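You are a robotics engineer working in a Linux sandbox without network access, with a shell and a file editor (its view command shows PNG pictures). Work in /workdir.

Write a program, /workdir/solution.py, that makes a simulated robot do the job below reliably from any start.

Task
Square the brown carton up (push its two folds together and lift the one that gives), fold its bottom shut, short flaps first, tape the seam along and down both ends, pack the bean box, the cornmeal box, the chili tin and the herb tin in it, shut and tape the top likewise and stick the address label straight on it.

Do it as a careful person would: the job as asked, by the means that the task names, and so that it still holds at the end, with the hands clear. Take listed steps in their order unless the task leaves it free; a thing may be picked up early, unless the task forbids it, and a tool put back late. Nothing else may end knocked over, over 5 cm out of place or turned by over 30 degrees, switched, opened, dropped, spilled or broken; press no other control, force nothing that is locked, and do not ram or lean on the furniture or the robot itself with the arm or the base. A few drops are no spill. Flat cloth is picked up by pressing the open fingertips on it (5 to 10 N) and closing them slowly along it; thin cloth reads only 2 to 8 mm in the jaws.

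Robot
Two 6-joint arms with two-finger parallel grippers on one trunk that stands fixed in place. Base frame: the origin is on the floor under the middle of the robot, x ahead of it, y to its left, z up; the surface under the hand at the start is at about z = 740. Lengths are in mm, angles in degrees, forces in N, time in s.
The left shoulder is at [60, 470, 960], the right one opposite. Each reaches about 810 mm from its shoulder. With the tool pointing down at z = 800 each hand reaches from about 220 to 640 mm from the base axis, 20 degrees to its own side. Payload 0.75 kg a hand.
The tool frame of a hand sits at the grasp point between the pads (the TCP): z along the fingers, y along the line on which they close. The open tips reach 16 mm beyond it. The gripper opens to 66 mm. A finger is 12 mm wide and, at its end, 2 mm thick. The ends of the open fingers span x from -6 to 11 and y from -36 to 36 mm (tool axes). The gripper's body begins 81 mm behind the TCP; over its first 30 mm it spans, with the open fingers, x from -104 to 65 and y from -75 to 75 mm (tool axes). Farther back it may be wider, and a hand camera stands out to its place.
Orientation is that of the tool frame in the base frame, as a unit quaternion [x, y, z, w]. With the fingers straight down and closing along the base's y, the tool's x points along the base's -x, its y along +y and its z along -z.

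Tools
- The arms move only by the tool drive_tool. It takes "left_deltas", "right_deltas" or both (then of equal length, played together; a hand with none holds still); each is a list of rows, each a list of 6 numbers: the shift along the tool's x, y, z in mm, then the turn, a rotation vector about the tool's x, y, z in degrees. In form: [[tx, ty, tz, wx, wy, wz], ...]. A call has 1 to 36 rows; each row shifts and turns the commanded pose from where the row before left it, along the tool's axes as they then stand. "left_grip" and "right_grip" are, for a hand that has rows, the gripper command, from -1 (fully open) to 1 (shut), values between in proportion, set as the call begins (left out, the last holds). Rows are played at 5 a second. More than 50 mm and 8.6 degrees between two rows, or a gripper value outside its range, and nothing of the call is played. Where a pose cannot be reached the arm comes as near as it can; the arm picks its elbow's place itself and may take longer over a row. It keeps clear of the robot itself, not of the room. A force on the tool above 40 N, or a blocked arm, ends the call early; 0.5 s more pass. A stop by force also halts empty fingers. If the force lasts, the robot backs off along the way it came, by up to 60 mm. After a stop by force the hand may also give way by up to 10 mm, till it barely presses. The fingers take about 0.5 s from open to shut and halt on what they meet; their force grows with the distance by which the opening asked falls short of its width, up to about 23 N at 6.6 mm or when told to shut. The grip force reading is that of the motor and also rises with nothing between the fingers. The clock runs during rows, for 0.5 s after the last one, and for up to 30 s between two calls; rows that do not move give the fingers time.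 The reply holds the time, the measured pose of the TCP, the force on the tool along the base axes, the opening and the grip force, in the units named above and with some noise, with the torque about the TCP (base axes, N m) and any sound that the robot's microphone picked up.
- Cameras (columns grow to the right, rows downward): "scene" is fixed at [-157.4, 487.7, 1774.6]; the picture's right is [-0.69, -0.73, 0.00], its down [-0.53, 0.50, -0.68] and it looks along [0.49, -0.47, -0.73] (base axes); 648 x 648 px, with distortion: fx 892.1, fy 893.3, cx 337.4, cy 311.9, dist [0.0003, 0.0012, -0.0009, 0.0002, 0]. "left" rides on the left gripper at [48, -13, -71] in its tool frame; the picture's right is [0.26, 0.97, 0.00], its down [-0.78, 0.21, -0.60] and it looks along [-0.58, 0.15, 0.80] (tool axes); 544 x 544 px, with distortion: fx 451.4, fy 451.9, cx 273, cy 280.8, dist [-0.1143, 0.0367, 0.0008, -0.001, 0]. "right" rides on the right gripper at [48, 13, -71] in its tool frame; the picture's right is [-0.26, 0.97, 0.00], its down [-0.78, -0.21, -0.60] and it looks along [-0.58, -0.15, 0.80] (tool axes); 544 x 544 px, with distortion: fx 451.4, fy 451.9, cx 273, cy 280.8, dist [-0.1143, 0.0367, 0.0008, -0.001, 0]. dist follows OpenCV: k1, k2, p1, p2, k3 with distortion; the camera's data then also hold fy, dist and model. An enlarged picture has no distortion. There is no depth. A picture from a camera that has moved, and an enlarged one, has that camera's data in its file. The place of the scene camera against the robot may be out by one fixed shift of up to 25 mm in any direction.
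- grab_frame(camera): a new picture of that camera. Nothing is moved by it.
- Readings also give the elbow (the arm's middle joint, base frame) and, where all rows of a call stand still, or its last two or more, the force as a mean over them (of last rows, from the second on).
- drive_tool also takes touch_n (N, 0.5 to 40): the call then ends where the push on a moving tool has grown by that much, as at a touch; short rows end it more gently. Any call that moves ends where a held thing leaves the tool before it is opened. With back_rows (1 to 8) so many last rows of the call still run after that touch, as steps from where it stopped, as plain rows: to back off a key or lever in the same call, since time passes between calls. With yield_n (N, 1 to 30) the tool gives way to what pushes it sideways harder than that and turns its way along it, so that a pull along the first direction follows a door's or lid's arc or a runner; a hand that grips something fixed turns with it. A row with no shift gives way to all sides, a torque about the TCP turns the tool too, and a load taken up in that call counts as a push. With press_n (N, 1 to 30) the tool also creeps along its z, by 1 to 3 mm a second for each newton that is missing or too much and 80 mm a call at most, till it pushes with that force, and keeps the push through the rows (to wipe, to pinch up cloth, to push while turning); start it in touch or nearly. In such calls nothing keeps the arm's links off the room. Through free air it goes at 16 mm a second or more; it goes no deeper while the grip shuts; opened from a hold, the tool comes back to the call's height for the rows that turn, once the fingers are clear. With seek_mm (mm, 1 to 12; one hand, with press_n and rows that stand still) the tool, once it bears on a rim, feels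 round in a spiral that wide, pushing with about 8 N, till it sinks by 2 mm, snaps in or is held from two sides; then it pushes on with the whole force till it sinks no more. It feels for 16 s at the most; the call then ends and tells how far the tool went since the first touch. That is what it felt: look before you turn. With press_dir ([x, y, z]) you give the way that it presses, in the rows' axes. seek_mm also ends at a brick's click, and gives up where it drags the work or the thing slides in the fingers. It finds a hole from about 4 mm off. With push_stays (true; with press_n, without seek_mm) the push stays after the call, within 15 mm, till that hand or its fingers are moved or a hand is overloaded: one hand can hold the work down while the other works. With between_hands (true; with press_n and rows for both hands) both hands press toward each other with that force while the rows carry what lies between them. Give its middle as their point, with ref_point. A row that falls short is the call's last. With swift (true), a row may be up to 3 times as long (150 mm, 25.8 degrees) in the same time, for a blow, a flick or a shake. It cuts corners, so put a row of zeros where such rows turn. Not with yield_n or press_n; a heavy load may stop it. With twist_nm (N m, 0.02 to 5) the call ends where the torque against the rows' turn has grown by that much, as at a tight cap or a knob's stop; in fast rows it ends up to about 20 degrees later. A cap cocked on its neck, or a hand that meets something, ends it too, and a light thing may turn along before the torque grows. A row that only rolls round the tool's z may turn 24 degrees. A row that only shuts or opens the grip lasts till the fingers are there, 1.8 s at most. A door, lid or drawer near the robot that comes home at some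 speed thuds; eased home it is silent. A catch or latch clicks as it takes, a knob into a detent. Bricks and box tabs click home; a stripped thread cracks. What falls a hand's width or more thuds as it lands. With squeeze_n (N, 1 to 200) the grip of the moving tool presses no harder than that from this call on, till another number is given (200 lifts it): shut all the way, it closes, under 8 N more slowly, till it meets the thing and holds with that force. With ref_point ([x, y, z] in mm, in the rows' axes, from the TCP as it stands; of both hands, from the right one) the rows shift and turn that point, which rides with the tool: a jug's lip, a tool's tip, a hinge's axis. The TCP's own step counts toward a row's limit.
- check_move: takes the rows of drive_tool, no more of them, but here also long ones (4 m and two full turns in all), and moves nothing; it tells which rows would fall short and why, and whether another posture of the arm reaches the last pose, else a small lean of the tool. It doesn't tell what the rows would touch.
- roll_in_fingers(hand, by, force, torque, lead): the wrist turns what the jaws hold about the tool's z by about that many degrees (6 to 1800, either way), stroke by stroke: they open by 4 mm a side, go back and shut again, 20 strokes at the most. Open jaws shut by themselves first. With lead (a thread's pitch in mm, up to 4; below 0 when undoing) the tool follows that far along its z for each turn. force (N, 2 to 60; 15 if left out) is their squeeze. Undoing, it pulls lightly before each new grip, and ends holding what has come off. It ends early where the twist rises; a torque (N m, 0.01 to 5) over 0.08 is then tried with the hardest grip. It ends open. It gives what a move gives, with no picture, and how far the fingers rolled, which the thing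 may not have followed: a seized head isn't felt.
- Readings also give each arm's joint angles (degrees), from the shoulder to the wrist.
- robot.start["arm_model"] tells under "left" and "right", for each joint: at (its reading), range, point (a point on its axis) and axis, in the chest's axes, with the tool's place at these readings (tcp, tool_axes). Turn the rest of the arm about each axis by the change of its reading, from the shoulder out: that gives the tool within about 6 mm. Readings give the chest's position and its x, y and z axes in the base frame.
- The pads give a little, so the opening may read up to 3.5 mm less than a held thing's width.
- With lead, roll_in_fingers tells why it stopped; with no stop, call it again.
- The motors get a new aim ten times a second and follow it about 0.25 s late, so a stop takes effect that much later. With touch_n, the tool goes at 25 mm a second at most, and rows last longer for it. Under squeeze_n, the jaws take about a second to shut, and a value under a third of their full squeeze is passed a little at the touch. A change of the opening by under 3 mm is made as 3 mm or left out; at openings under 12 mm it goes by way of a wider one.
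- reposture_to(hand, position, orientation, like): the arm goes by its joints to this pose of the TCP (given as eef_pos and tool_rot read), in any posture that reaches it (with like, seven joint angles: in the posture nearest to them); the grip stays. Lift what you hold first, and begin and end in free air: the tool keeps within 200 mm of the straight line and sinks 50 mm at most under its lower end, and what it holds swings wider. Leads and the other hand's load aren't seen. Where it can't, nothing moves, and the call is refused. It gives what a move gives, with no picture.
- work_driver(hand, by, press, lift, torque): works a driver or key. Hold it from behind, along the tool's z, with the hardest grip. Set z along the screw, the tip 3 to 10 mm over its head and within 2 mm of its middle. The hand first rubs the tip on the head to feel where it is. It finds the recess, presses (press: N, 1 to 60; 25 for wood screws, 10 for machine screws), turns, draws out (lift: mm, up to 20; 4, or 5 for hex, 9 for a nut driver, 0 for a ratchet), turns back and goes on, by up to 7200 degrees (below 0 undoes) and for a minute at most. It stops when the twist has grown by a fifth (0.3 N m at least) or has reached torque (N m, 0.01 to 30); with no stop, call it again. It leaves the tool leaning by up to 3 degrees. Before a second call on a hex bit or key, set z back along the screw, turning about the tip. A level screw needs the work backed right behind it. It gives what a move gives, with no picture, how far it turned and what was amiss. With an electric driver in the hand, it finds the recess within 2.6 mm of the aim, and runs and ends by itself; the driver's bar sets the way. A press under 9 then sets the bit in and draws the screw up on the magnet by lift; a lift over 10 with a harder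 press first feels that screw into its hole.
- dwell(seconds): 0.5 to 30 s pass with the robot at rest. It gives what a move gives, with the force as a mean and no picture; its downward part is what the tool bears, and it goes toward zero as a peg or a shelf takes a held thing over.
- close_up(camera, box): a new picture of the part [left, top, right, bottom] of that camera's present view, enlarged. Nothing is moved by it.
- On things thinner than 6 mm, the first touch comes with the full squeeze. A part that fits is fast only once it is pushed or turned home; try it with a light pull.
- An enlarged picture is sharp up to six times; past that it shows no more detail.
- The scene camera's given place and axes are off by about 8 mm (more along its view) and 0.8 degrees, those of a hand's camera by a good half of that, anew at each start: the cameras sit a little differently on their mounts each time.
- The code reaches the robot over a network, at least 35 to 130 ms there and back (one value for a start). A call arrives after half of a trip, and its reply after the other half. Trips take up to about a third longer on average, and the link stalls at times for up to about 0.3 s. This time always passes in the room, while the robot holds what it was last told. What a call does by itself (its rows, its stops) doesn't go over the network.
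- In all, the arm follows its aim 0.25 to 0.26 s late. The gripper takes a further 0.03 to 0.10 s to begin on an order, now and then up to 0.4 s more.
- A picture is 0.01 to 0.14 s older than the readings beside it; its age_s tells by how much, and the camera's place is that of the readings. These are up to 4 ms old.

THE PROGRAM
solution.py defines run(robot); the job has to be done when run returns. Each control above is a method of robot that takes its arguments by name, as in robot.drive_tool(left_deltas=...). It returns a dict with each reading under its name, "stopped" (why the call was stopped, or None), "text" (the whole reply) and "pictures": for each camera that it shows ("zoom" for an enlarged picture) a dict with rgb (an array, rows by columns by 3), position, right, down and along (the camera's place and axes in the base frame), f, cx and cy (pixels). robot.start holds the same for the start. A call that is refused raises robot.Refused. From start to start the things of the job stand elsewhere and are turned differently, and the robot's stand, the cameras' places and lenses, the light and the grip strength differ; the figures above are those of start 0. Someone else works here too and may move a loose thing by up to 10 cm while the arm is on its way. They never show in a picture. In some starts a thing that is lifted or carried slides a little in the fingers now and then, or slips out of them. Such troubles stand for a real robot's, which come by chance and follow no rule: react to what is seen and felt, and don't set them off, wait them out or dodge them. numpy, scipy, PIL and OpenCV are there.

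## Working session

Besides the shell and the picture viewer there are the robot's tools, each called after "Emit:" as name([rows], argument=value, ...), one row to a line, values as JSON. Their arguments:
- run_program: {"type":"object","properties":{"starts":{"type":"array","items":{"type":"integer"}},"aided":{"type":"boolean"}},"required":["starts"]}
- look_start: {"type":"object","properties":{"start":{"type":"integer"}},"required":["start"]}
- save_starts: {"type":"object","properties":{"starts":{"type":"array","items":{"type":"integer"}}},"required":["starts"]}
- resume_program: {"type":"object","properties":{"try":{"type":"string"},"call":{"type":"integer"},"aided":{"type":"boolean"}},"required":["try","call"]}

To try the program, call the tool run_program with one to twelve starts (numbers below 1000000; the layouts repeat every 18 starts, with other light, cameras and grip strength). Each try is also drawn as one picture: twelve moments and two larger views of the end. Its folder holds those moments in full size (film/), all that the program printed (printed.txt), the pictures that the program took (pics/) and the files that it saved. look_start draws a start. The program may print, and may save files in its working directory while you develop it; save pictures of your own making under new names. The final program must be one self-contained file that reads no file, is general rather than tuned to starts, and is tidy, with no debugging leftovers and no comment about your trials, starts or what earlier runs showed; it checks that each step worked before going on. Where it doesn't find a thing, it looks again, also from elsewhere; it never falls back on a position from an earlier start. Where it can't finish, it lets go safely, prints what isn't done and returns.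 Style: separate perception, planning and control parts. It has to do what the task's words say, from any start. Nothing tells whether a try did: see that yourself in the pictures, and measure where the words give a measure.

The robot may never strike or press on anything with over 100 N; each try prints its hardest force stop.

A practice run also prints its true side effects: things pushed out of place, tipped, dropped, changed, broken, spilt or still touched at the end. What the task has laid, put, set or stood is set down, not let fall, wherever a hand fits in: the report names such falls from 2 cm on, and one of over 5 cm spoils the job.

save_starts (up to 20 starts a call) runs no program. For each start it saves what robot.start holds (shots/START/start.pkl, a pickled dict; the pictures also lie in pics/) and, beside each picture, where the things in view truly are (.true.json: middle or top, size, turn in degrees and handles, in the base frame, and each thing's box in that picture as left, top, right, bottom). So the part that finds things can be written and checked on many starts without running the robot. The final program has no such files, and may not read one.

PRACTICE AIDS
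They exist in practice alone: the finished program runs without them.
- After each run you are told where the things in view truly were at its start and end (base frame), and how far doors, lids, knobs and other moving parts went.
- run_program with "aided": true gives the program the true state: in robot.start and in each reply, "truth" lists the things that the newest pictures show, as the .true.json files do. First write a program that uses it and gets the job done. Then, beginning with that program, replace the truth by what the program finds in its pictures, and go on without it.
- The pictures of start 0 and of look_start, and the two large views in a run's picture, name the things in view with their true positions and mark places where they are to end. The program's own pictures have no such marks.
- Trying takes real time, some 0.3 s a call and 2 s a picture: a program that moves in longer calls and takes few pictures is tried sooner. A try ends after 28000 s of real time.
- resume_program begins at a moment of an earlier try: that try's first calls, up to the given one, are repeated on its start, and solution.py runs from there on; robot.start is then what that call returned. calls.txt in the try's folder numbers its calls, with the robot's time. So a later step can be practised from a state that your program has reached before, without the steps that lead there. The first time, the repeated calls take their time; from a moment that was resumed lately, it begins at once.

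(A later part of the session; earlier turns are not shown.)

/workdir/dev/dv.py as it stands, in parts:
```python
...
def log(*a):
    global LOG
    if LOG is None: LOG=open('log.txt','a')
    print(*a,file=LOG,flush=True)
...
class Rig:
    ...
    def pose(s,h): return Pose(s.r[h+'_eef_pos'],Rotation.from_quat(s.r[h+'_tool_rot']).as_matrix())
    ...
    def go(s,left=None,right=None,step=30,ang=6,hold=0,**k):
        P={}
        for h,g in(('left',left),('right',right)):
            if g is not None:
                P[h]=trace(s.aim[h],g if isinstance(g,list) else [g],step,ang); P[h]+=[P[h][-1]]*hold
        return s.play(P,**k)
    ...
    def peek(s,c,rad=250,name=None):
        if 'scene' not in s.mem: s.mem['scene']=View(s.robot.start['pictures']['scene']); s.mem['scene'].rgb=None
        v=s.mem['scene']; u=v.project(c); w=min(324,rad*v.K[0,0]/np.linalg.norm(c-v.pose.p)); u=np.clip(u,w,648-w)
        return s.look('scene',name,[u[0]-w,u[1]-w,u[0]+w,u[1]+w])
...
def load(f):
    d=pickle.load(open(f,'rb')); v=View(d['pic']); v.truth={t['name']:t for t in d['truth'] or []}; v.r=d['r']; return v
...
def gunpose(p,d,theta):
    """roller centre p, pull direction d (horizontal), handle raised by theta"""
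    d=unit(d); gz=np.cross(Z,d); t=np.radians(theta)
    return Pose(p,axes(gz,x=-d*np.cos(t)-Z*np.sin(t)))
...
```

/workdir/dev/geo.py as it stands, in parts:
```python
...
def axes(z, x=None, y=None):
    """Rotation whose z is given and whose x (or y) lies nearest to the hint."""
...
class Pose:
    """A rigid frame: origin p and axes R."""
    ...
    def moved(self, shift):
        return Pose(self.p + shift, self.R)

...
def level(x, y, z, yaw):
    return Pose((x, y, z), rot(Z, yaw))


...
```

```bash
cd /workdir && N=80 W=150 ./last 3 500
```

```text
/workdir/runs/049_start11
#170 r [ 538.  -80. 1046.] e [ 12.6  -6.7 -30.8] [-1.  1. -1.] F [ 4.  1. -7.] M [0.23, -0.68, -0.01] op 19.9 q [22 40 56 71 72 90]
   roller [122.3  -8.7 -57.9]
#171 r [ 538.  -80. 1098.] e [ 12.7  -6.1 -27.5] [-1.  2. -1.] F [-2. -2. -7.] M [0.16, -0.33, -0.03] op 19.9 q [ 22  40  46  68  76 100]
   roller [121.7  -7.7  -6.5]
#172 r [ 531.  -75. 1130.] e [  5.3  -1.2 -17.2] [-1.  2. -0.] F [-8. -4. -6.] M [0.11, 0.07, -0.02] op 19.9 q [ 22  40  40  68  78 106]
   roller [115.6  -0.8  25.7]
#173 r [ 520.  -80. 1127.] e [  9.6  -2.3 -20.2] [-1.  1. -1.] F [10.  3.  0.] M [-0.1, -0.07, 0.08] op 19.9 q [ 22  35  49  68  76 101]
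    {'heard': 'rip'}
   roller [104.4  -4.5  22.5]
#174 r [ 496.  -87. 1127.] e [ 6.9 -2.  -9.4] [ 0.  1. -1.] F [7. 2. 4.] M [-0.27, 0.08, 0.02] op 19.9 q [23 28 62 71 73 94]
   roller [87.4 -3.8 21. ]
#175 r [ 414. -100. 1126.] e [ 5.5 -1.9 -5.1] [ 1.  1. -1.] F [5. 2. 3.] M [-0.06, -0.07, 0.04] op 19.9 q [26 10 90 75 64 75]
    {'heard': 'rip, rip'}
   roller [33.6 -3.7 18.7]
#176 l [299. -53. 967.] e [ 2.2 -0.2 -7.8] [ 1. -0.  0.] F [ 1. -7.  1.] M [0.07, 0.03, 0.0] op 0.0 q [ 77  29  76 -46  56  76]
#177 l [382. -44. 969.] e [ 2.5  1.6 -2.2] [ 1. -1. -0.] F [-4.  5. -1.] M [0.08, 0.04, 0.01] op 0.0 q [53 31 67 19 50 53]
#178 l [382. -49. 928.] e [ 2.2 -3.1 14.5] [-1. -1.  0.] F [-1.  0. 12.] M [-0.01, 0.09, -0.06] op 0.0 q [53 33 73 23 42 48]
   carton [376.0, -38.0, 866.0] -171.0 90 in [388.0, -113.0, 911.0] kb=90 kw=90 fb=90 ft=5 lb=90 lt=1 lw=90 rb=90 rt=-1 rw=90
   gun [439.0, -103.0, 1080.0] 13.0 90 [[400.0, -112.0, 1167.0]]
   pred [ 440.9 -107.9 1083.9] roller [32.9 -3.8 18.6]
#180 r [ 271. -121. 1103.] e [ 3.6 -0.3 -8.7] [-0.  1. -1.] F [ 4.  3. -1.] M [0.1, 0.07, 0.08] op 19.9 q [ 39 -17 128  90  41  41]
    {'heard': 'rip, rip, rip, rip'}
   roller [-39.4 -10.7  12.2]
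#181 r [ 168. -124. 1072.] e [  0.5   0.1 -12.8] [-1.  1. -1.] F [ 2.  3. -4.] M [0.14, 0.3, 0.0] op 19.9 q [ 70 -30 147 161  14 -31]
   roller [-103.5  -13.1    6.9]
   carton [376.0, -38.0, 866.0] -171.0 90 in [388.0, -114.0, 911.0] kb=90 kw=90 fb=90 ft=5 lb=90 lt=1 lw=90 rb=90 rt=-1 rw=90
   gun [212.0, -130.0, 1061.0] 3.0 88 [[128.0, -135.0, 1105.0]]
   pred [ 213.7 -137.3 1054.6] roller [-103.5  -13.1    6.9]
UNREACHABLE right 2 7 [ 152.6 -125.2 1080.4] [ 73.4 -32.4 147.2 173.9  13.8 -44.2] [array([  75.4,  -32.6,  147.7, -177.1,   14.2,  -53. ]), array([ 7
           ~~~~~~^^^^^^^
  File "/workdir/dev/dv.py", line 62, in play
    log('UNREACHABLE',h,i,n,g.p,q,ik(h,g)); raise RuntimeError('unreachable')
                                            ^^^^^^^^^^^^^^^^^^^^^^^^^^^^^^^^^
RuntimeError: unreachable
```

View /workdir/pics/a.jpg

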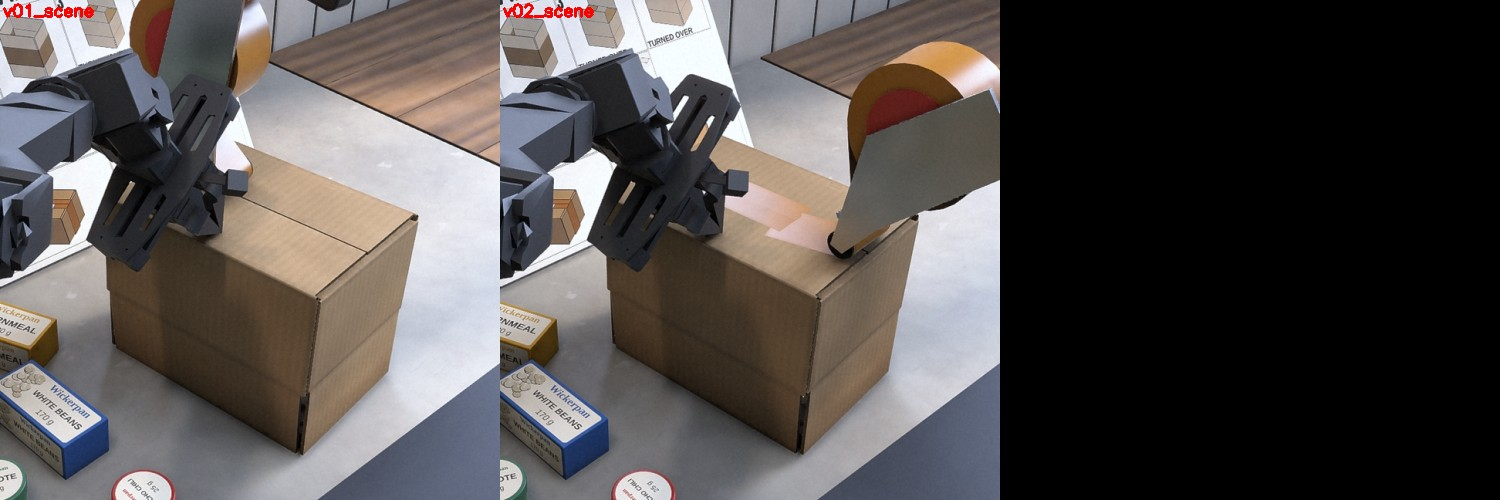

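```bash
cd /workdir && cat > dev/exp.py <<'E'
from steps import *
def run(robot):
    g=Rig(robot,('049_start11',180)); c=vec(330,-110,900)
    def ang(r=160):
        g.peek(c,r); log('   gun',g.truth['red tape gun']['centre'],'pred',g.pose('right')@H.inv()@vec(-141.5,50.5,0),g.truth['brown carton inside']['top'])
    C=g.mem['C']; H=g.mem['H']; d=-C.R[:,0]
    G=lambda x,y,z,t,w=0: gunpose(C@vec(x,y,z),rot(Z,w)@d,t)@H
    def roll(*P):
        for p in P:
            g.go(right=G(*p),step=6,ang=3,hold=1); log('   roller',C.inv()@(g.pose('right')@H.inv()).p)
    roll((-100,-13,14,42,3)); ang()
    roll((-120,-13,14,39,5),(-123,-13,0,38,5)); ang(); roll((-116,-13,-20,37,5),(-116,-13,-50,37,5)); ang()
    roll(*[(-118,-13,-50,t,5) for t in (44,51,58,65)]); ang()
    roll((-160,-13,-30,62,5)); ang()
    roll((-160,-90,30,62,5)); ang()
E
echo
```

```text
(no output)
```

Emit:
resume_program(try="049_start11", call=180, aided=true)

```text
start 11: the program ran to its end; ended at 434 s after 17 calls; force stops 0; side effects: parcel front bottom is still touched; parcel gun is still touched; picture: runs/050_start11/film.png
truly, at the start (base frame, mm): brown carton middle [372.0, -107.0, 742.0], turned -90.0 degrees; bean box middle [430.0, 91.0, 760.0], turned -176.0 degrees; brown carton inside top [327.0, -107.0, 818.0], turned -90.0 degrees; cornmeal box middle [554.0, 62.0, 760.0], turned -156.0 degrees; chili tin middle [297.0, 93.0, 760.0], turned 0.0 degrees; herb tin middle [383.0, 175.0, 760.0], turned -113.0 degrees; address label middle [502.0, 193.0, 815.0], turned -90.0 degrees; label feeder middle [528.0, 193.0, 777.0], turned -90.0 degrees; brown carton left bottom flap middle [287.0, -72.0, 748.0], turned to 0.0 degrees (shut 90.0, open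 0.0); brown carton left wall middle [372.0, -72.0, 748.0], turned to 2.0 degrees (shut 90.0, open 0.0); brown carton front bottom flap middle [283.0, -107.0, 742.0], turned to 0.0 degrees (shut 90.0, open 0.0); brown carton back wall middle [372.0, -257.0, 751.0], turned to 178.0 degrees (shut 90.0, open 0.0); brown carton back bottom flap middle [283.0, -257.0, 751.0], turned to 0.0 degrees (shut 90.0, open 0.0); brown carton left top flap middle [457.0, -72.0, 748.0], turned to 0.0 degrees (shut 90.0, open 0.0); brown carton front top flap middle [461.0, -107.0, 742.0], turned to 0.0 degrees (shut 90.0, open 0.0); wooden tray middle [347.0, 440.0, 752.0], turned -90.0 degrees
truly, at the end (base frame, mm): brown carton middle [390.0, -31.0, 866.0], turned -169.0 degrees; bean box middle [430.0, 91.0, 760.0], turned -176.0 degrees; brown carton inside top [404.0, -106.0, 911.0], turned -169.0 degrees; cornmeal box middle [554.0, 62.0, 760.0], turned -156.0 degrees; chili tin middle [297.0, 93.0, 760.0], turned 0.0 degrees; herb tin middle [383.0, 175.0, 760.0], turned -113.0 degrees; address label middle [502.0, 193.0, 815.0], turned -90.0 degrees; brown carton front bottom flap middle [397.0, -68.0, 916.0], turned to 90.3 degrees (shut 90.0, open 0.0); red tape gun middle [217.0, -233.0, 1081.0], turned 0.0 degrees; brown carton right bottom flap middle [332.0, -120.0, 913.0], turned to 90.0 degrees (shut 90.0, open 0.0); brown carton back bottom flap middle [411.0, -144.0, 917.0], turned to 90.3 degrees (shut 90.0, open 0.0); brown carton left wall middle [514.0, -86.0, 866.0], turned to 89.7 degrees (shut 90.0, open 0.0); brown carton right wall middle [294.0, -127.0, 866.0], turned to 89.7 degrees (shut 90.0, open 0.0); brown carton front top flap middle [391.0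, -37.0, 777.0], turned to 9.2 degrees (shut 90.0, open 0.0); brown carton back wall middle [418.0, -182.0, 866.0], turned to 90.3 degrees (shut 90.0, open 0.0); brown carton left top flap middle [513.0, -86.0, 781.0], turned to 1.4 degrees (shut 90.0, open 0.0)
truly, parts that move: brown carton left bottom flap turns from 90 (shut) to 0 (open) degrees: 0 at the start, 0 to 90 on the way, 90 at the end; brown carton left wall turns from 90 (shut) to 0 (open) degrees: 2 at the start, 2 to 89.8 on the way, 89.7 at the end; brown carton front bottom flap turns from 90 (shut) to 0 (open) degrees: 0 at the start, 0 to 90.3 on the way, 90.3 at the end; brown carton back wall turns from 90 (shut) to 0 (open) degrees: 178 at the start, 90.3 to 178 on the way, 90.3 at the end; brown carton back bottom flap turns from 90 (shut) to 0 (open) degrees: 0 at the start, 0 to 90.3 on the way, 90.3 at the end; brown carton left top flap turns from 90 (shut) to 0 (open) degrees: 0 at the start, 0 to 1.4 on the way, 1.4 at the end; brown carton front top flap turns from 90 (shut) to 0 (open) degrees: 0 at the start, 0 to 9.6 on the way, 9.2 at the end; brown carton right bottom flap turns from 90 (shut) to 0 (open) degrees: 90 at the start, 90 to 90 on the way, 90 at the end
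```

```bash
cd /workdir && N=80 W=150 ./last 3 500
```

```text
/workdir/runs/050_start11
#181 r [ 174. -150. 1075.] e [ 0.8  0.9 -6.2] [ 0. -0. -1.] F [ 3.  2. -0.] M [0.09, -0.11, 0.11] op 19.9 q [ 51 -32 148 106  35  14]
   roller [-98.4 -13.7   8.4]
   gun [218.0, -147.0, 1059.0] pred [ 221.3 -153.5 1056.7] [388.0, -114.0, 911.0]
#183 r [ 147. -159. 1066.] e [ 0.3  0.7 -9. ] [-0.  1. -1.] F [ 2.  4. -3.] M [-0.01, 0.28, -0.04] op 19.9 q [ 55 -36 152 110  33  10]
   roller [-121.3  -14.2    3.6]
#184 r [ 138. -158. 1056.] e [-2.8  2.8 -2.2] [ 1. -1.  0.] F [-2. -1.  5.] M [-0.03, -0.36, 0.0] op 19.9 q [ 57 -35 154 118  34   0]
    {'heard': 'snap, rip'}
   roller [-123.5   -8.2   -0.6]
   gun [183.0, -152.0, 1045.0] pred [ 186.9 -159.  1041.7] [388.0, -114.0, 911.0]
#186 r [ 133. -154. 1046.] e [-12.5   6.2  10.2] [ 3. -2.  3.] F [-10.  -2.  14.] M [0.0, -0.77, 0.01] op 19.9 q [ 57 -31 157 125  41 -12]
   roller [-120.8    7.9   -2.8]
#187 r [ 129. -153. 1022.] e [-16.2   7.6  16. ] [ 4. -4.  4.] F [-11.  -3.  18.] M [0.03, -1.44, -0.02] op 22.0 q [ 58 -24 160 133  48 -25]
   roller [-119.8   13.7  -21.8]
   gun [174.0, -146.0, 1022.0] pred [ 178.9 -149.7 1011.9] [404.0, -106.0, 911.0]
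#189 r [ 140. -147. 1039.] e [-21.2   9.9  18.2] [ 4. -4.  4.] F [-12.   1.  11.] M [0.39, -1.14, 0.3] op 22.8 q [ 54 -26 154 120  45  -6]
   roller [-126.    17.4  -22.2]
#190 r [ 155. -141. 1058.] e [-24.5  10.7  24.7] [ 5. -4.  5.] F [-20.  -6.  21.] M [-0.34, -1.13, -0.51] op 22.8 q [ 49 -25 149 109  48  10]
   roller [-127.9   21.8  -16.9]
#191 r [ 173. -135. 1075.] e [-27.5  11.8  31.8] [ 6. -3.  6.] F [-21.  -5.  26.] M [-0.27, -0.95, -0.35] op 22.8 q [ 45 -23 143 101  52  24]
   roller [-130.7   26.5  -11.8]
#192 r [ 225. -141. 1047.] e [ 3.6  0.5 -3.7] [-0.  0. -1.] F [-0.  0. -2.] M [0.0, 0.22, -0.05] op 19.9 q [ 37 -16 138  93  52  38]
   roller [-115.3  -13.7  -53.9]
   gun [257.0, -145.0, 1011.0] pred [ 262.3 -145.3 1012.2] [404.0, -106.0, 911.0]
#194 r [ 172. -150. 1057.] e [  1.3   0.3 -11. ] [-1.  1. -1.] F [ 4.  2. -5.] M [0.07, 0.26, 0.05] op 19.9 q [ 46 -27 145  93  44  42]
   roller [-161.8  -15.7  -41.8]
   gun [206.0, -155.0, 1023.0] pred [ 210.6 -154.1 1023.7] [404.0, -106.0, 911.0]
#196 r [ 182. -226. 1118.] e [-1.  -0.1 -9.7] [-0.  1. -0.] F [ 0.  1. -6.] M [0.06, 0.16, -0.04] op 19.9 q [ 21 -40 140  76  70  59]
    {'heard': 'snap'}
   roller [-164.4  -90.4   19.3]
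   gun [217.0, -233.0, 1081.0] pred [ 220.2 -230.2 1084.8] [404.0, -106.0, 911.0]
```

View /workdir/pics/a.jpg

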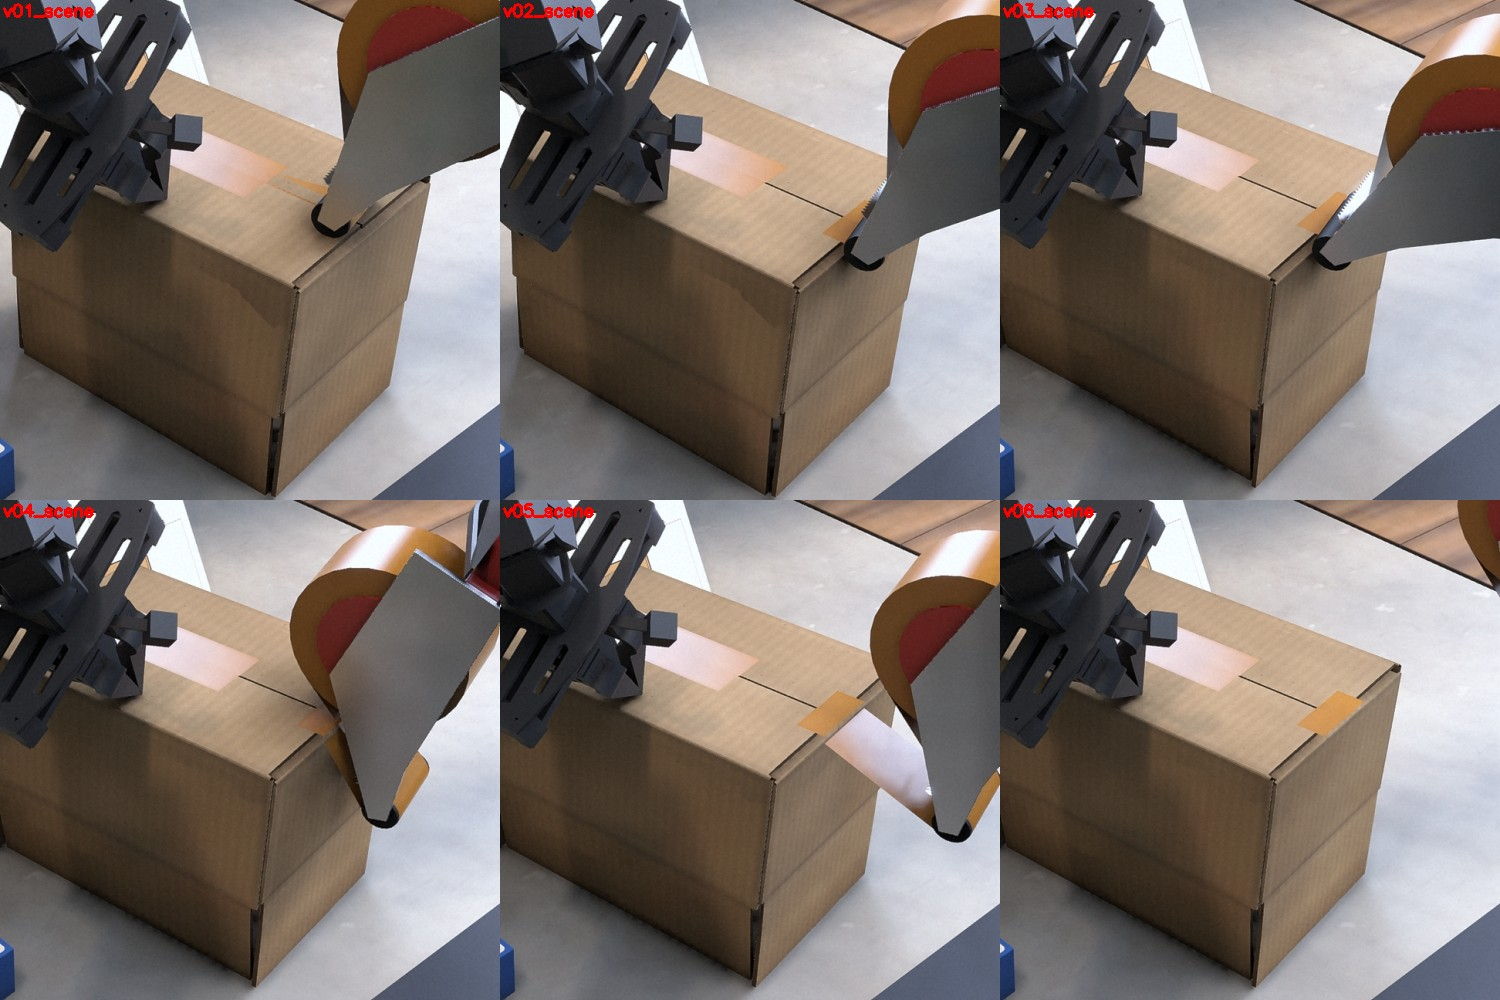

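```bash
cd /workdir
cat > /tmp/a.py <<'E'
from steps import *
H=Pose((-187.7,33.3,-12.6),axes((.327,.02,-.945),x=(-.94,.05,-.33)))
C=level(388,-114,916.5,9); d=-C.R[:,0]
for w in (5,8,12):
  for th in (28,22,15):
    for z in (10,-50):
      T=gunpose(C@vec(-124,-5,z),rot(Z,w)@d,th)@H
      print(w,th,z,T.p,ik('right',T)[0])
E
./py /tmp/a.py
```

```text
5 28 10 [ 117.6 -162.4 1044. ] [ 67.5 -36.8 160.2 141.2  31.  -28.6]
5 28 -50 [ 117.6 -162.4  984. ] [ 67.5 -19.7 166.7 155.6  51.3 -47.4]
5 22 10 [ 106.5 -165.2 1027.7] [ 73.3 -34.  164.2 158.5  36.1 -50. ]
5 22 -50 [ 106.5 -165.2  967.7] [ 73.3 -11.9 169.5 165.9  62.2 -60.9]
5 15 10 [  95.7 -167.9 1007.2] [ 79.5 -26.9 168.3 172.3  47.8 -68.1]
5 15 -50 [  95.7 -167.9  947.2] [ 79.5   1.7 171.4 174.2  79.3 -72.2]
8 28 10 [ 119.1 -170.2 1044. ] [ 60.6 -37.5 160.5 126.8  36.7 -17.9]
8 28 -50 [ 119.1 -170.2  984. ] [ 60.6 -20.3 167.  143.7  53.9 -41.4]
8 22 10 [ 108.1 -173.5 1027.7] [ 65.8 -35.3 164.8 142.2  39.5 -37.9]
8 22 -50 [ 108.1 -173.5  967.7] [ 65.8 -12.7 170.3 154.2  63.6 -56.7]
8 15 10 [  97.5 -176.8 1007.2] [ 71.5 -28.8 169.3 157.6  48.8 -58.9]
8 15 -50 [  97.5 -176.8  947.2] [ 71.5   1.3 172.6 163.1  80.3 -71.1]
12 28 10 [ 121.7 -180.4 1044. ] [ 51.2 -37.1 160.3 113.3  46.5  -9.7]
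12 28 -50 [ 121.7 -180.4  984. ] [ 51.2 -20.  166.8 129.   59.  -35.1]
12 22 10 [ 111.  -184.5 1027.7] [ 55.1 -35.6 165.  124.5  47.6 -26.4]
12 22 -50 [ 111.  -184.5  967.7] [ 55.1 -12.9 170.5 138.5  66.7 -51.5]
12 15 10 [ 100.6 -188.5 1007.2] [ 59.5 -30.  169.9 138.   53.8 -47.4]
12 15 -50 [ 100.6 -188.5  947.2] [ 59.5   1.1 173.2 146.9  81.5 -69.8]
```

```bash
cd /workdir && cat > dev/exp.py <<'E'
from steps import *
def run(robot):
    g=Rig(robot,('049_start11',180)); c=vec(330,-110,900)
    def ang(r=160):
        g.peek(c,r); log('   gun',g.truth['red tape gun']['centre'],'pred',g.pose('right')@H.inv()@vec(-141.5,50.5,0),g.truth['brown carton inside']['top'])
    C=g.mem['C']; H=g.mem['H']; d=-C.R[:,0]
    G=lambda x,y,z,t,w=0: gunpose(C@vec(x,y,z),rot(Z,w)@d,t)@H
    def roll(*P):
        for p in P:
            g.go(right=G(*p),step=6,ang=3,hold=1); log('   roller',C.inv()@(g.pose('right')@H.inv()).p)
    g.go(left=g.aim['left'].moved(-Z*8))
    roll((-45,-12,8,52,0),(-65,-12,6,46,2),(-85,-12,4,40,4),(-105,-12,2,32,6)); ang()
    roll((-122,-13,6,26,7),(-125,-13,-6,23,7)); ang(); roll((-120,-13,-12,22,7),(-116,-13,-12,22,7),(-116,-13,-25,22,7)); ang()
    roll((-112,-13,-25,22,7),(-112,-13,-40,22,7),(-112,-13,-55,22,7)); ang()
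    roll(*[(-116,-13,-55,t,6) for t in (30,38,46)]); ang()
    roll((-160,-13,-50,50,5)); ang()
E
echo
```

```text
(no output)
```

Emit:
resume_program(try="049_start11", call=180, aided=true)

```text
start 11: the program ran to its end; ended at 437 s after 23 calls; force stops 0; side effects: parcel front bottom is still touched; parcel gun is still touched; picture: runs/051_start11/film.png
truly, at the start (base frame, mm): brown carton middle [372.0, -107.0, 742.0], turned -90.0 degrees; bean box middle [430.0, 91.0, 760.0], turned -176.0 degrees; brown carton inside top [327.0, -107.0, 818.0], turned -90.0 degrees; cornmeal box middle [554.0, 62.0, 760.0], turned -156.0 degrees; chili tin middle [297.0, 93.0, 760.0], turned 0.0 degrees; herb tin middle [383.0, 175.0, 760.0], turned -113.0 degrees; address label middle [502.0, 193.0, 815.0], turned -90.0 degrees; label feeder middle [528.0, 193.0, 777.0], turned -90.0 degrees; brown carton left bottom flap middle [287.0, -72.0, 748.0], turned to 0.0 degrees (shut 90.0, open 0.0); brown carton left wall middle [372.0, -72.0, 748.0], turned to 2.0 degrees (shut 90.0, open 0.0); brown carton front bottom flap middle [283.0, -107.0, 742.0], turned to 0.0 degrees (shut 90.0, open 0.0); brown carton back wall middle [372.0, -257.0, 751.0], turned to 178.0 degrees (shut 90.0, open 0.0); brown carton back bottom flap middle [283.0, -257.0, 751.0], turned to 0.0 degrees (shut 90.0, open 0.0); brown carton left top flap middle [457.0, -72.0, 748.0], turned to 0.0 degrees (shut 90.0, open 0.0); brown carton front top flap middle [461.0, -107.0, 742.0], turned to 0.0 degrees (shut 90.0, open 0.0); wooden tray middle [347.0, 440.0, 752.0], turned -90.0 degrees
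truly, at the end (base frame, mm): brown carton middle [385.0, -37.0, 866.0], turned -169.0 degrees; bean box middle [430.0, 91.0, 760.0], turned -176.0 degrees; brown carton inside top [399.0, -112.0, 911.0], turned -169.0 degrees; cornmeal box middle [554.0, 62.0, 760.0], turned -156.0 degrees; chili tin middle [297.0, 93.0, 760.0], turned 0.0 degrees; herb tin middle [383.0, 175.0, 760.0], turned -113.0 degrees; address label middle [502.0, 193.0, 815.0], turned -90.0 degrees; brown carton front bottom flap middle [392.0, -74.0, 917.0], turned to 90.3 degrees (shut 90.0, open 0.0); red tape gun middle [176.0, -159.0, 998.0], turned 10.0 degrees; brown carton right bottom flap middle [326.0, -126.0, 913.0], turned to 90.0 degrees (shut 90.0, open 0.0); brown carton back bottom flap middle [405.0, -151.0, 917.0], turned to 90.2 degrees (shut 90.0, open 0.0); brown carton right wall middle [288.0, -133.0, 866.0], turned to 89.7 degrees (shut 90.0, open 0.0); brown carton front top flap middle [385.0, -41.0, 778.0], turned to 5.2 degrees (shut 90.0, open 0.0); brown carton back wall middle [412.0, -188.0, 866.0], turned to 90.3 degrees (shut 90.0, open 0.0); brown carton left top flap middle [507.0, -93.0, 781.0], turned to 1.4 degrees (shut 90.0, open 0.0); brown carton right top flap middle [288.0, -133.0, 781.0], turned to -0.9 degrees (shut 90.0, open 0.0)
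truly, parts that move: brown carton left bottom flap turns from 90 (shut) to 0 (open) degrees: 0 at the start, 0 to 0 on the way, 0 at the end; brown carton left wall turns from 90 (shut) to 0 (open) degrees: 2 at the start, 2 to 2 on the way, 2 at the end; brown carton front bottom flap turns from 90 (shut) to 0 (open) degrees: 0 at the start, 0 to 90.3 on the way, 90.3 at the end; brown carton back wall turns from 90 (shut) to 0 (open) degrees: 178 at the start, 90.3 to 178 on the way, 90.3 at the end; brown carton back bottom flap turns from 90 (shut) to 0 (open) degrees: 0 at the start, 0 to 90.3 on the way, 90.2 at the end; brown carton left top flap turns from 90 (shut) to 0 (open) degrees: 0 at the start, 0 to 1.4 on the way, 1.4 at the end; brown carton front top flap turns from 90 (shut) to 0 (open) degrees: 0 at the start, 0 to 5.2 on the way, 5.2 at the end; brown carton right bottom flap turns from 90 (shut) to 0 (open) degrees: 90 at the start, 90 to 90 on the way, 90 at the end
```

```bash
cd /workdir && N=80 W=150 ./last 3 500
```

```text
/workdir/runs/051_start11
#181 l [382. -52. 928.] e [ 2.8 -6.1 22.5] [-2. -1.  0.] F [-1.  0. 15.] M [-0.06, 0.1, -0.07] op 0.0 q [53 33 73 24 41 48]
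#182 r [ 255. -131. 1095.] e [0.9 0.1 1.8] [ 1. -1. -0.] F [3. 2. 3.] M [0.14, -0.51, -0.04] op 19.9 q [ 39 -19 133  95  45  30]
    {'heard': 'rip'}
   roller [-40.6  -9.7  11.5]
#183 r [ 221. -140. 1082.] e [ 3.3 -0.   1.3] [ 1. -1. -1.] F [3. 1. 2.] M [0.16, -0.56, 0.01] op 19.9 q [ 42 -24 141 101  43  19]
   roller [-58.2 -11.8   9.8]
#184 r [ 186. -151. 1068.] e [2.8 0.  1.1] [ 1. -1. -1.] F [3. 1. 3.] M [0.22, -0.66, 0.03] op 19.9 q [ 47 -29 148 109  41   6]
    {'heard': 'rip, rip'}
   roller [-79.  -11.9   7.9]
#185 r [ 148. -162. 1046.] e [ 3.2  0.8 -0.2] [ 1. -1. -1.] F [2. 1. 3.] M [0.13, -0.56, -0.08] op 19.9 q [ 54 -32 157 123  40 -14]
    {'heard': 'rip'}
   roller [-98.3 -11.9   5.7]
   gun [194.0, -155.0, 1041.0] pred [ 198.5 -162.5 1037.4] [388.0, -117.0, 911.0]
#187 r [ 118. -172. 1026.] e [ 0.8  0.7 -8.6] [-1.  0. -1.] F [ 1.  2. -1.] M [-0.12, 0.16, 0.01] op 19.9 q [ 63 -34 163 138  37 -31]
   roller [-121.7  -15.5   -3.5]
#188 r [ 108. -174. 1005.] e [-0.1  1.2 -9.5] [-1.  0. -0.] F [-0. -1.  0.] M [-0.18, 0.33, -0.08] op 19.9 q [ 67 -29 167 151  43 -45]
    {'heard': 'rip'}
   roller [-126.   -14.4  -17.3]
   gun [154.0, -165.0, 1007.0] pred [ 159.2 -172.6 1002.3] [388.0, -117.0, 911.0]
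#190 r [ 106. -172. 1000.] e [-5.6  2.  -6. ] [ 0. -0.  1.] F [-3.  0.  1.] M [0.09, 0.26, 0.29] op 19.9 q [ 66 -26 167 150  49 -48]
   roller [-125.3   -6.8  -17.7]
#191 r [ 106. -173.  998.] e [-9.5  0.9 -7.2] [-0. -1.  2.] F [-8. -4.  1.] M [-0.14, -0.04, -0.22] op 19.9 q [ 65 -25 167 148  50 -47]
   roller [-124.6   -5.7  -17.7]
#192 r [ 106. -171.  992.] e [-9.6  3.3 -0.2] [ 1. -2.  2.] F [-6. -1.  6.] M [-0.05, -0.54, 0.02] op 19.9 q [ 65 -21 168 150  55 -52]
   roller [-122.2   -0.8  -19.8]
   gun [150.0, -162.0, 998.0] pred [ 156.9 -167.2  992.7] [392.0, -115.0, 911.0]
#194 r [ 105. -169.  991.] e [-14.3   4.4  -1.9] [ 1. -2.  3.] F [-11.  -2.   5.] M [-0.06, -0.57, -0.22] op 19.9 q [ 64 -20 167 148  56 -51]
   roller [-123.2    3.5  -21.8]
#195 r [ 106. -168.  982.] e [-13.1   4.9   3.8] [ 2. -3.  3.] F [-9. -3. 10.] M [-0.08, -1.11, -0.17] op 20.3 q [ 64 -14 168 150  62 -56]
   roller [-119.7    4.8  -27.1]
#196 r [ 122. -172.  955.] e [ 2.1  1.  -7.8] [-1.  1. -1.] F [ 0.  0. -0.] M [-0.16, 0.33, 0.02] op 19.9 q [ 62  -6 169 153  68 -58]
   roller [-111.4  -15.4  -65.5]
   gun [166.0, -167.0, 954.0] pred [ 172.5 -171.5  952.8] [399.0, -112.0, 911.0]
#198 r [ 131. -167.  976.] e [ 1.1 -0.2 -8.6] [-1.  1. -1.] F [-0.  1. -8.] M [0.07, 0.26, 0.01] op 19.9 q [ 59 -17 166 145  53 -40]
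   roller [-116.6  -16.9  -65.6]
#199 r [ 148. -162.  994.] e [ 0.3  0.4 -9.6] [-1.  1. -0.] F [ 0.  1. -8.] M [0.06, 0.24, -0.02] op 19.9 q [ 53 -21 160 129  47 -19]
   roller [-117.7  -15.4  -66.4]
#200 r [ 168. -157. 1009.] e [  0.   -0.  -10.5] [-1.  1. -1.] F [-1.  0. -7.] M [-0.06, 0.25, -0.08] op 19.9 q [ 47 -22 155 115  47   0]
   roller [-119.2  -15.7  -67.5]
   gun [209.0, -155.0, 986.0] pred [ 214.2 -158.3  987.1] [399.0, -112.0, 911.0]
#202 r [ 136. -159. 1022.] e [ 0.7  0.2 -9.5] [-1.  0. -1.] F [ 3.  2. -4.] M [0.04, 0.18, 0.08] op 19.9 q [ 57 -30 156 117  36   9]
   roller [-160.8  -16.3  -60.2]
   gun [176.0, -159.0, 998.0] pred [ 180.8 -161.8  997.6] [399.0, -112.0, 911.0]
```

View /workdir/pics/a.jpg

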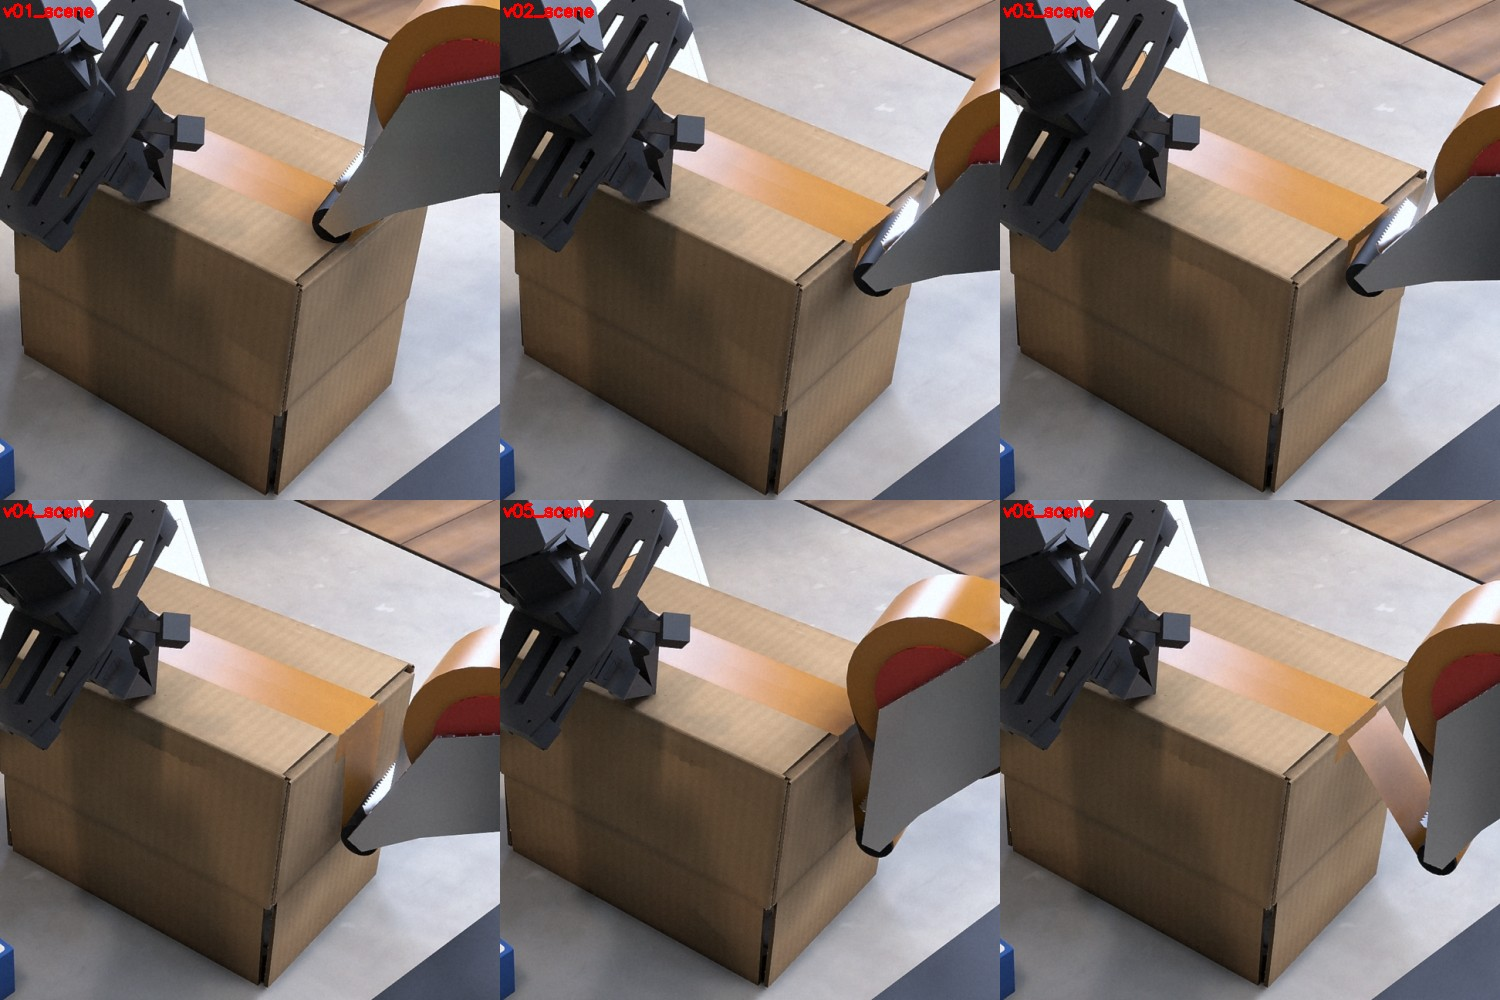

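```bash
cd /workdir && cat > /tmp/a.py <<'E'
from steps import *
ims=[]
for f in ('runs/051_start11/v04_scene.pkl','runs/051_start11/v03_scene.pkl','runs/050_start11/v05_scene.pkl'):
    v=load(f); ims.append(cv2.resize(v.rgb[230:520,400:648,::-1],None,fx=2.4,fy=2.4,interpolation=cv2.INTER_CUBIC))
cv2.imwrite('pics/a.jpg',np.hstack(ims))
E
./py /tmp/a.py; ls runs/0{05,06,07,08,09,10,11}*/v*.png | head -50 | tr '\n' ' '
```

```text
runs/005_start4/v01_scene.png runs/005_start4/v02_scene.png runs/005_start4/v03_scene.png runs/006_start11/v01_scene.png runs/006_start11/v02_right.png runs/006_start11/v03_right.png runs/006_start11/v04_right.png runs/006_start11/v05_scene.png runs/006_start11/v06_scene.png runs/006_start11/v07_scene.png runs/006_start11/v08_right.png runs/007_start11/v01_scene.png runs/007_start11/v02_left.png runs/007_start11/v03_left.png runs/007_start11/v04_right.png runs/008_start11/v01_scene.png runs/008_start11/v02_scene.png runs/008_start11/v03_scene.png runs/008_start11/v04_scene.png runs/008_start11/v05_right.png runs/008_start11/v06_scene.png runs/008_start11/v07_scene.png runs/008_start11/v08_scene.png runs/008_start11/v09_right.png runs/008_start11/v10_scene.png runs/008_start11/v11_scene.png runs/008_start11/v12_scene.png runs/008_start11/v13_right.png runs/009_start11/v01_scene.png runs/009_start11/v02_scene.png runs/009_start11/v03_right.png runs/009_start11/v04_scene.png runs/009_start11/v05_left.png runs/009_start11/v06_right.png runs/010_start11/v01_scene.png runs/010_start11/v02_scene.png runs/010_start11/v03_scene.png runs/010_start11/v04_scene.png runs/010_start11/v05_scene.png runs/010_start11/v06_scene.png runs/010_start11/v07_scene.png runs/010_start11/v08_scene.png runs/010_start11/v09_scene.png runs/011_start11/v01_scene.png runs/011_start11/v02_scene.png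 runs/011_start11/v03_scene.png runs/011_start11/v04_scene.png runs/011_start11/v05_scene.png runs/011_start11/v06_scene.png runs/011_start11/v07_scene.png 
```

View /workdir/pics/a.jpg

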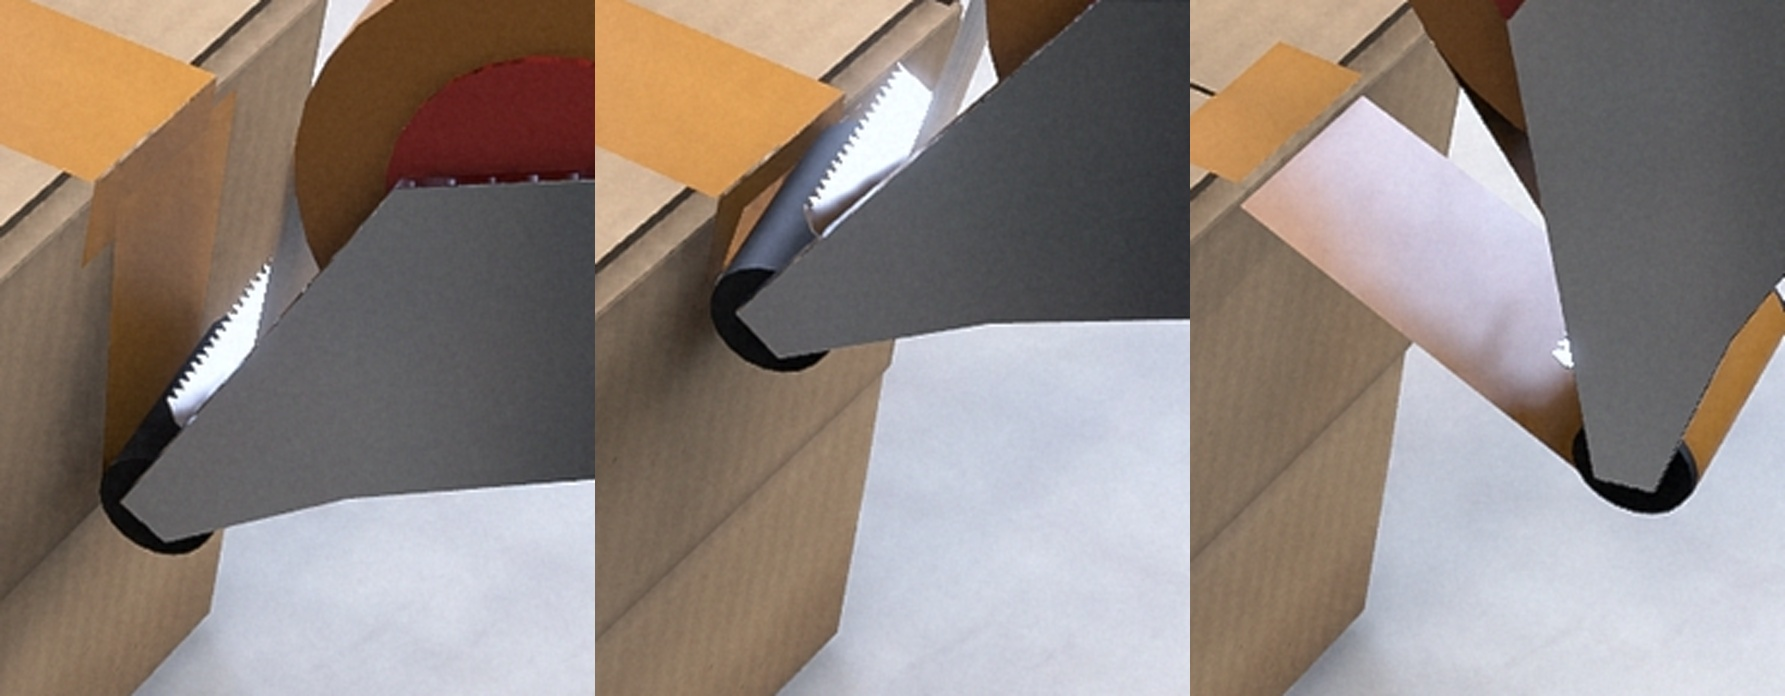

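```bash
cd /workdir && cat > dev/exp.py <<'E'
from steps import *
def run(robot):
    g=Rig(robot,('051_start11',189)); c=vec(300,-130,890)
    def ang(r=110):
        g.peek(c,r); log('   gun',g.truth['red tape gun']['centre'],g.truth['red tape gun']['handles'],'pred',g.pose('right')@H.inv()@vec(-141.5,50.5,0),g.truth['brown carton inside']['top'])
    C=g.mem['C']; H=g.mem['H']; d=-C.R[:,0]
    G=lambda x,y,z,t,w=0: gunpose(C@vec(x,y,z),rot(Z,w)@d,t)@H
    def roll(*P):
        for p in P:
            g.go(right=G(*p),step=4,ang=3,hold=1); log('   roller',C.inv()@(g.pose('right')@H.inv()).p)
    roll((-126,-13,-18,22,7),(-126,-13,-30,22,7)); ang()
    roll((-123,-13,-30,22,7),(-120,-13,-30,22,7),(-120,-13,-40,22,7)); ang()
    roll((-117,-13,-40,22,7),(-117,-13,-52,22,7),(-117,-13,-64,22,7)); ang()
    roll((-114,-13,-50,22,7),(-114,-13,-30,22,7),(-114,-13,-50,22,7)); ang()
    roll(*[(-118,-13,-55,t,6) for t in (32,42,52)]); ang()
    roll((-160,-13,-50,50,5)); ang()
E
echo
```

```text
(no output)
```

Emit:
resume_program(try="051_start11", call=189, aided=true)

```text
start 11: the program ran to its end; ended at 449 s after 21 calls; force stops 0; side effects: parcel front bottom is still touched; parcel gun is still touched; picture: runs/052_start11/film.png
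truly, at the start (base frame, mm): brown carton middle [372.0, -107.0, 742.0], turned -90.0 degrees; bean box middle [430.0, 91.0, 760.0], turned -176.0 degrees; brown carton inside top [327.0, -107.0, 818.0], turned -90.0 degrees; cornmeal box middle [554.0, 62.0, 760.0], turned -156.0 degrees; chili tin middle [297.0, 93.0, 760.0], turned 0.0 degrees; herb tin middle [383.0, 175.0, 760.0], turned -113.0 degrees; address label middle [502.0, 193.0, 815.0], turned -90.0 degrees; label feeder middle [528.0, 193.0, 777.0], turned -90.0 degrees; brown carton left bottom flap middle [287.0, -72.0, 748.0], turned to 0.0 degrees (shut 90.0, open 0.0); brown carton left wall middle [372.0, -72.0, 748.0], turned to 2.0 degrees (shut 90.0, open 0.0); brown carton front bottom flap middle [283.0, -107.0, 742.0], turned to 0.0 degrees (shut 90.0, open 0.0); brown carton back wall middle [372.0, -257.0, 751.0], turned to 178.0 degrees (shut 90.0, open 0.0); brown carton back bottom flap middle [283.0, -257.0, 751.0], turned to 0.0 degrees (shut 90.0, open 0.0); brown carton left top flap middle [457.0, -72.0, 748.0], turned to 0.0 degrees (shut 90.0, open 0.0); brown carton front top flap middle [461.0, -107.0, 742.0], turned to 0.0 degrees (shut 90.0, open 0.0); wooden tray middle [347.0, 440.0, 752.0], turned -90.0 degrees
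truly, at the end (base frame, mm): brown carton middle [383.0, -38.0, 866.0], turned -171.0 degrees; bean box middle [430.0, 91.0, 760.0], turned -176.0 degrees; brown carton inside top [396.0, -113.0, 911.0], turned -171.0 degrees; cornmeal box middle [554.0, 62.0, 760.0], turned -156.0 degrees; chili tin middle [297.0, 93.0, 760.0], turned 0.0 degrees; herb tin middle [383.0, 175.0, 760.0], turned -113.0 degrees; address label middle [502.0, 193.0, 815.0], turned -90.0 degrees; brown carton front bottom flap middle [390.0, -75.0, 917.0], turned to 90.3 degrees (shut 90.0, open 0.0); red tape gun middle [176.0, -159.0, 996.0], turned 10.0 degrees; brown carton right bottom flap middle [323.0, -125.0, 913.0], turned to 90.0 degrees (shut 90.0, open 0.0); brown carton back bottom flap middle [401.0, -152.0, 917.0], turned to 90.2 degrees (shut 90.0, open 0.0); brown carton right wall middle [285.0, -132.0, 866.0], turned to 89.7 degrees (shut 90.0, open 0.0); brown carton front top flap middle [384.0, -41.0, 778.0], turned to 4.7 degrees (shut 90.0, open 0.0); brown carton back wall middle [408.0, -189.0, 866.0], turned to 90.3 degrees (shut 90.0, open 0.0); brown carton left top flap middle [505.0, -96.0, 781.0], turned to 1.4 degrees (shut 90.0, open 0.0); brown carton right top flap middle [284.0, -132.0, 781.0], turned to -0.9 degrees (shut 90.0, open 0.0)
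truly, parts that move: brown carton left bottom flap turns from 90 (shut) to 0 (open) degrees: 0 at the start, 0 to 0 on the way, 0 at the end; brown carton left wall turns from 90 (shut) to 0 (open) degrees: 2 at the start, 2 to 2 on the way, 2 at the end; brown carton front bottom flap turns from 90 (shut) to 0 (open) degrees: 0 at the start, 0 to 90.3 on the way, 90.3 at the end; brown carton back wall turns from 90 (shut) to 0 (open) degrees: 178 at the start, 90.3 to 178 on the way, 90.3 at the end; brown carton back bottom flap turns from 90 (shut) to 0 (open) degrees: 0 at the start, 0 to 90.3 on the way, 90.2 at the end; brown carton left top flap turns from 90 (shut) to 0 (open) degrees: 0 at the start, 0 to 1.4 on the way, 1.4 at the end; brown carton front top flap turns from 90 (shut) to 0 (open) degrees: 0 at the start, 0 to 5 on the way, 4.7 at the end; brown carton right bottom flap turns from 90 (shut) to 0 (open) degrees: 90 at the start, 90 to 90 on the way, 90 at the end
```

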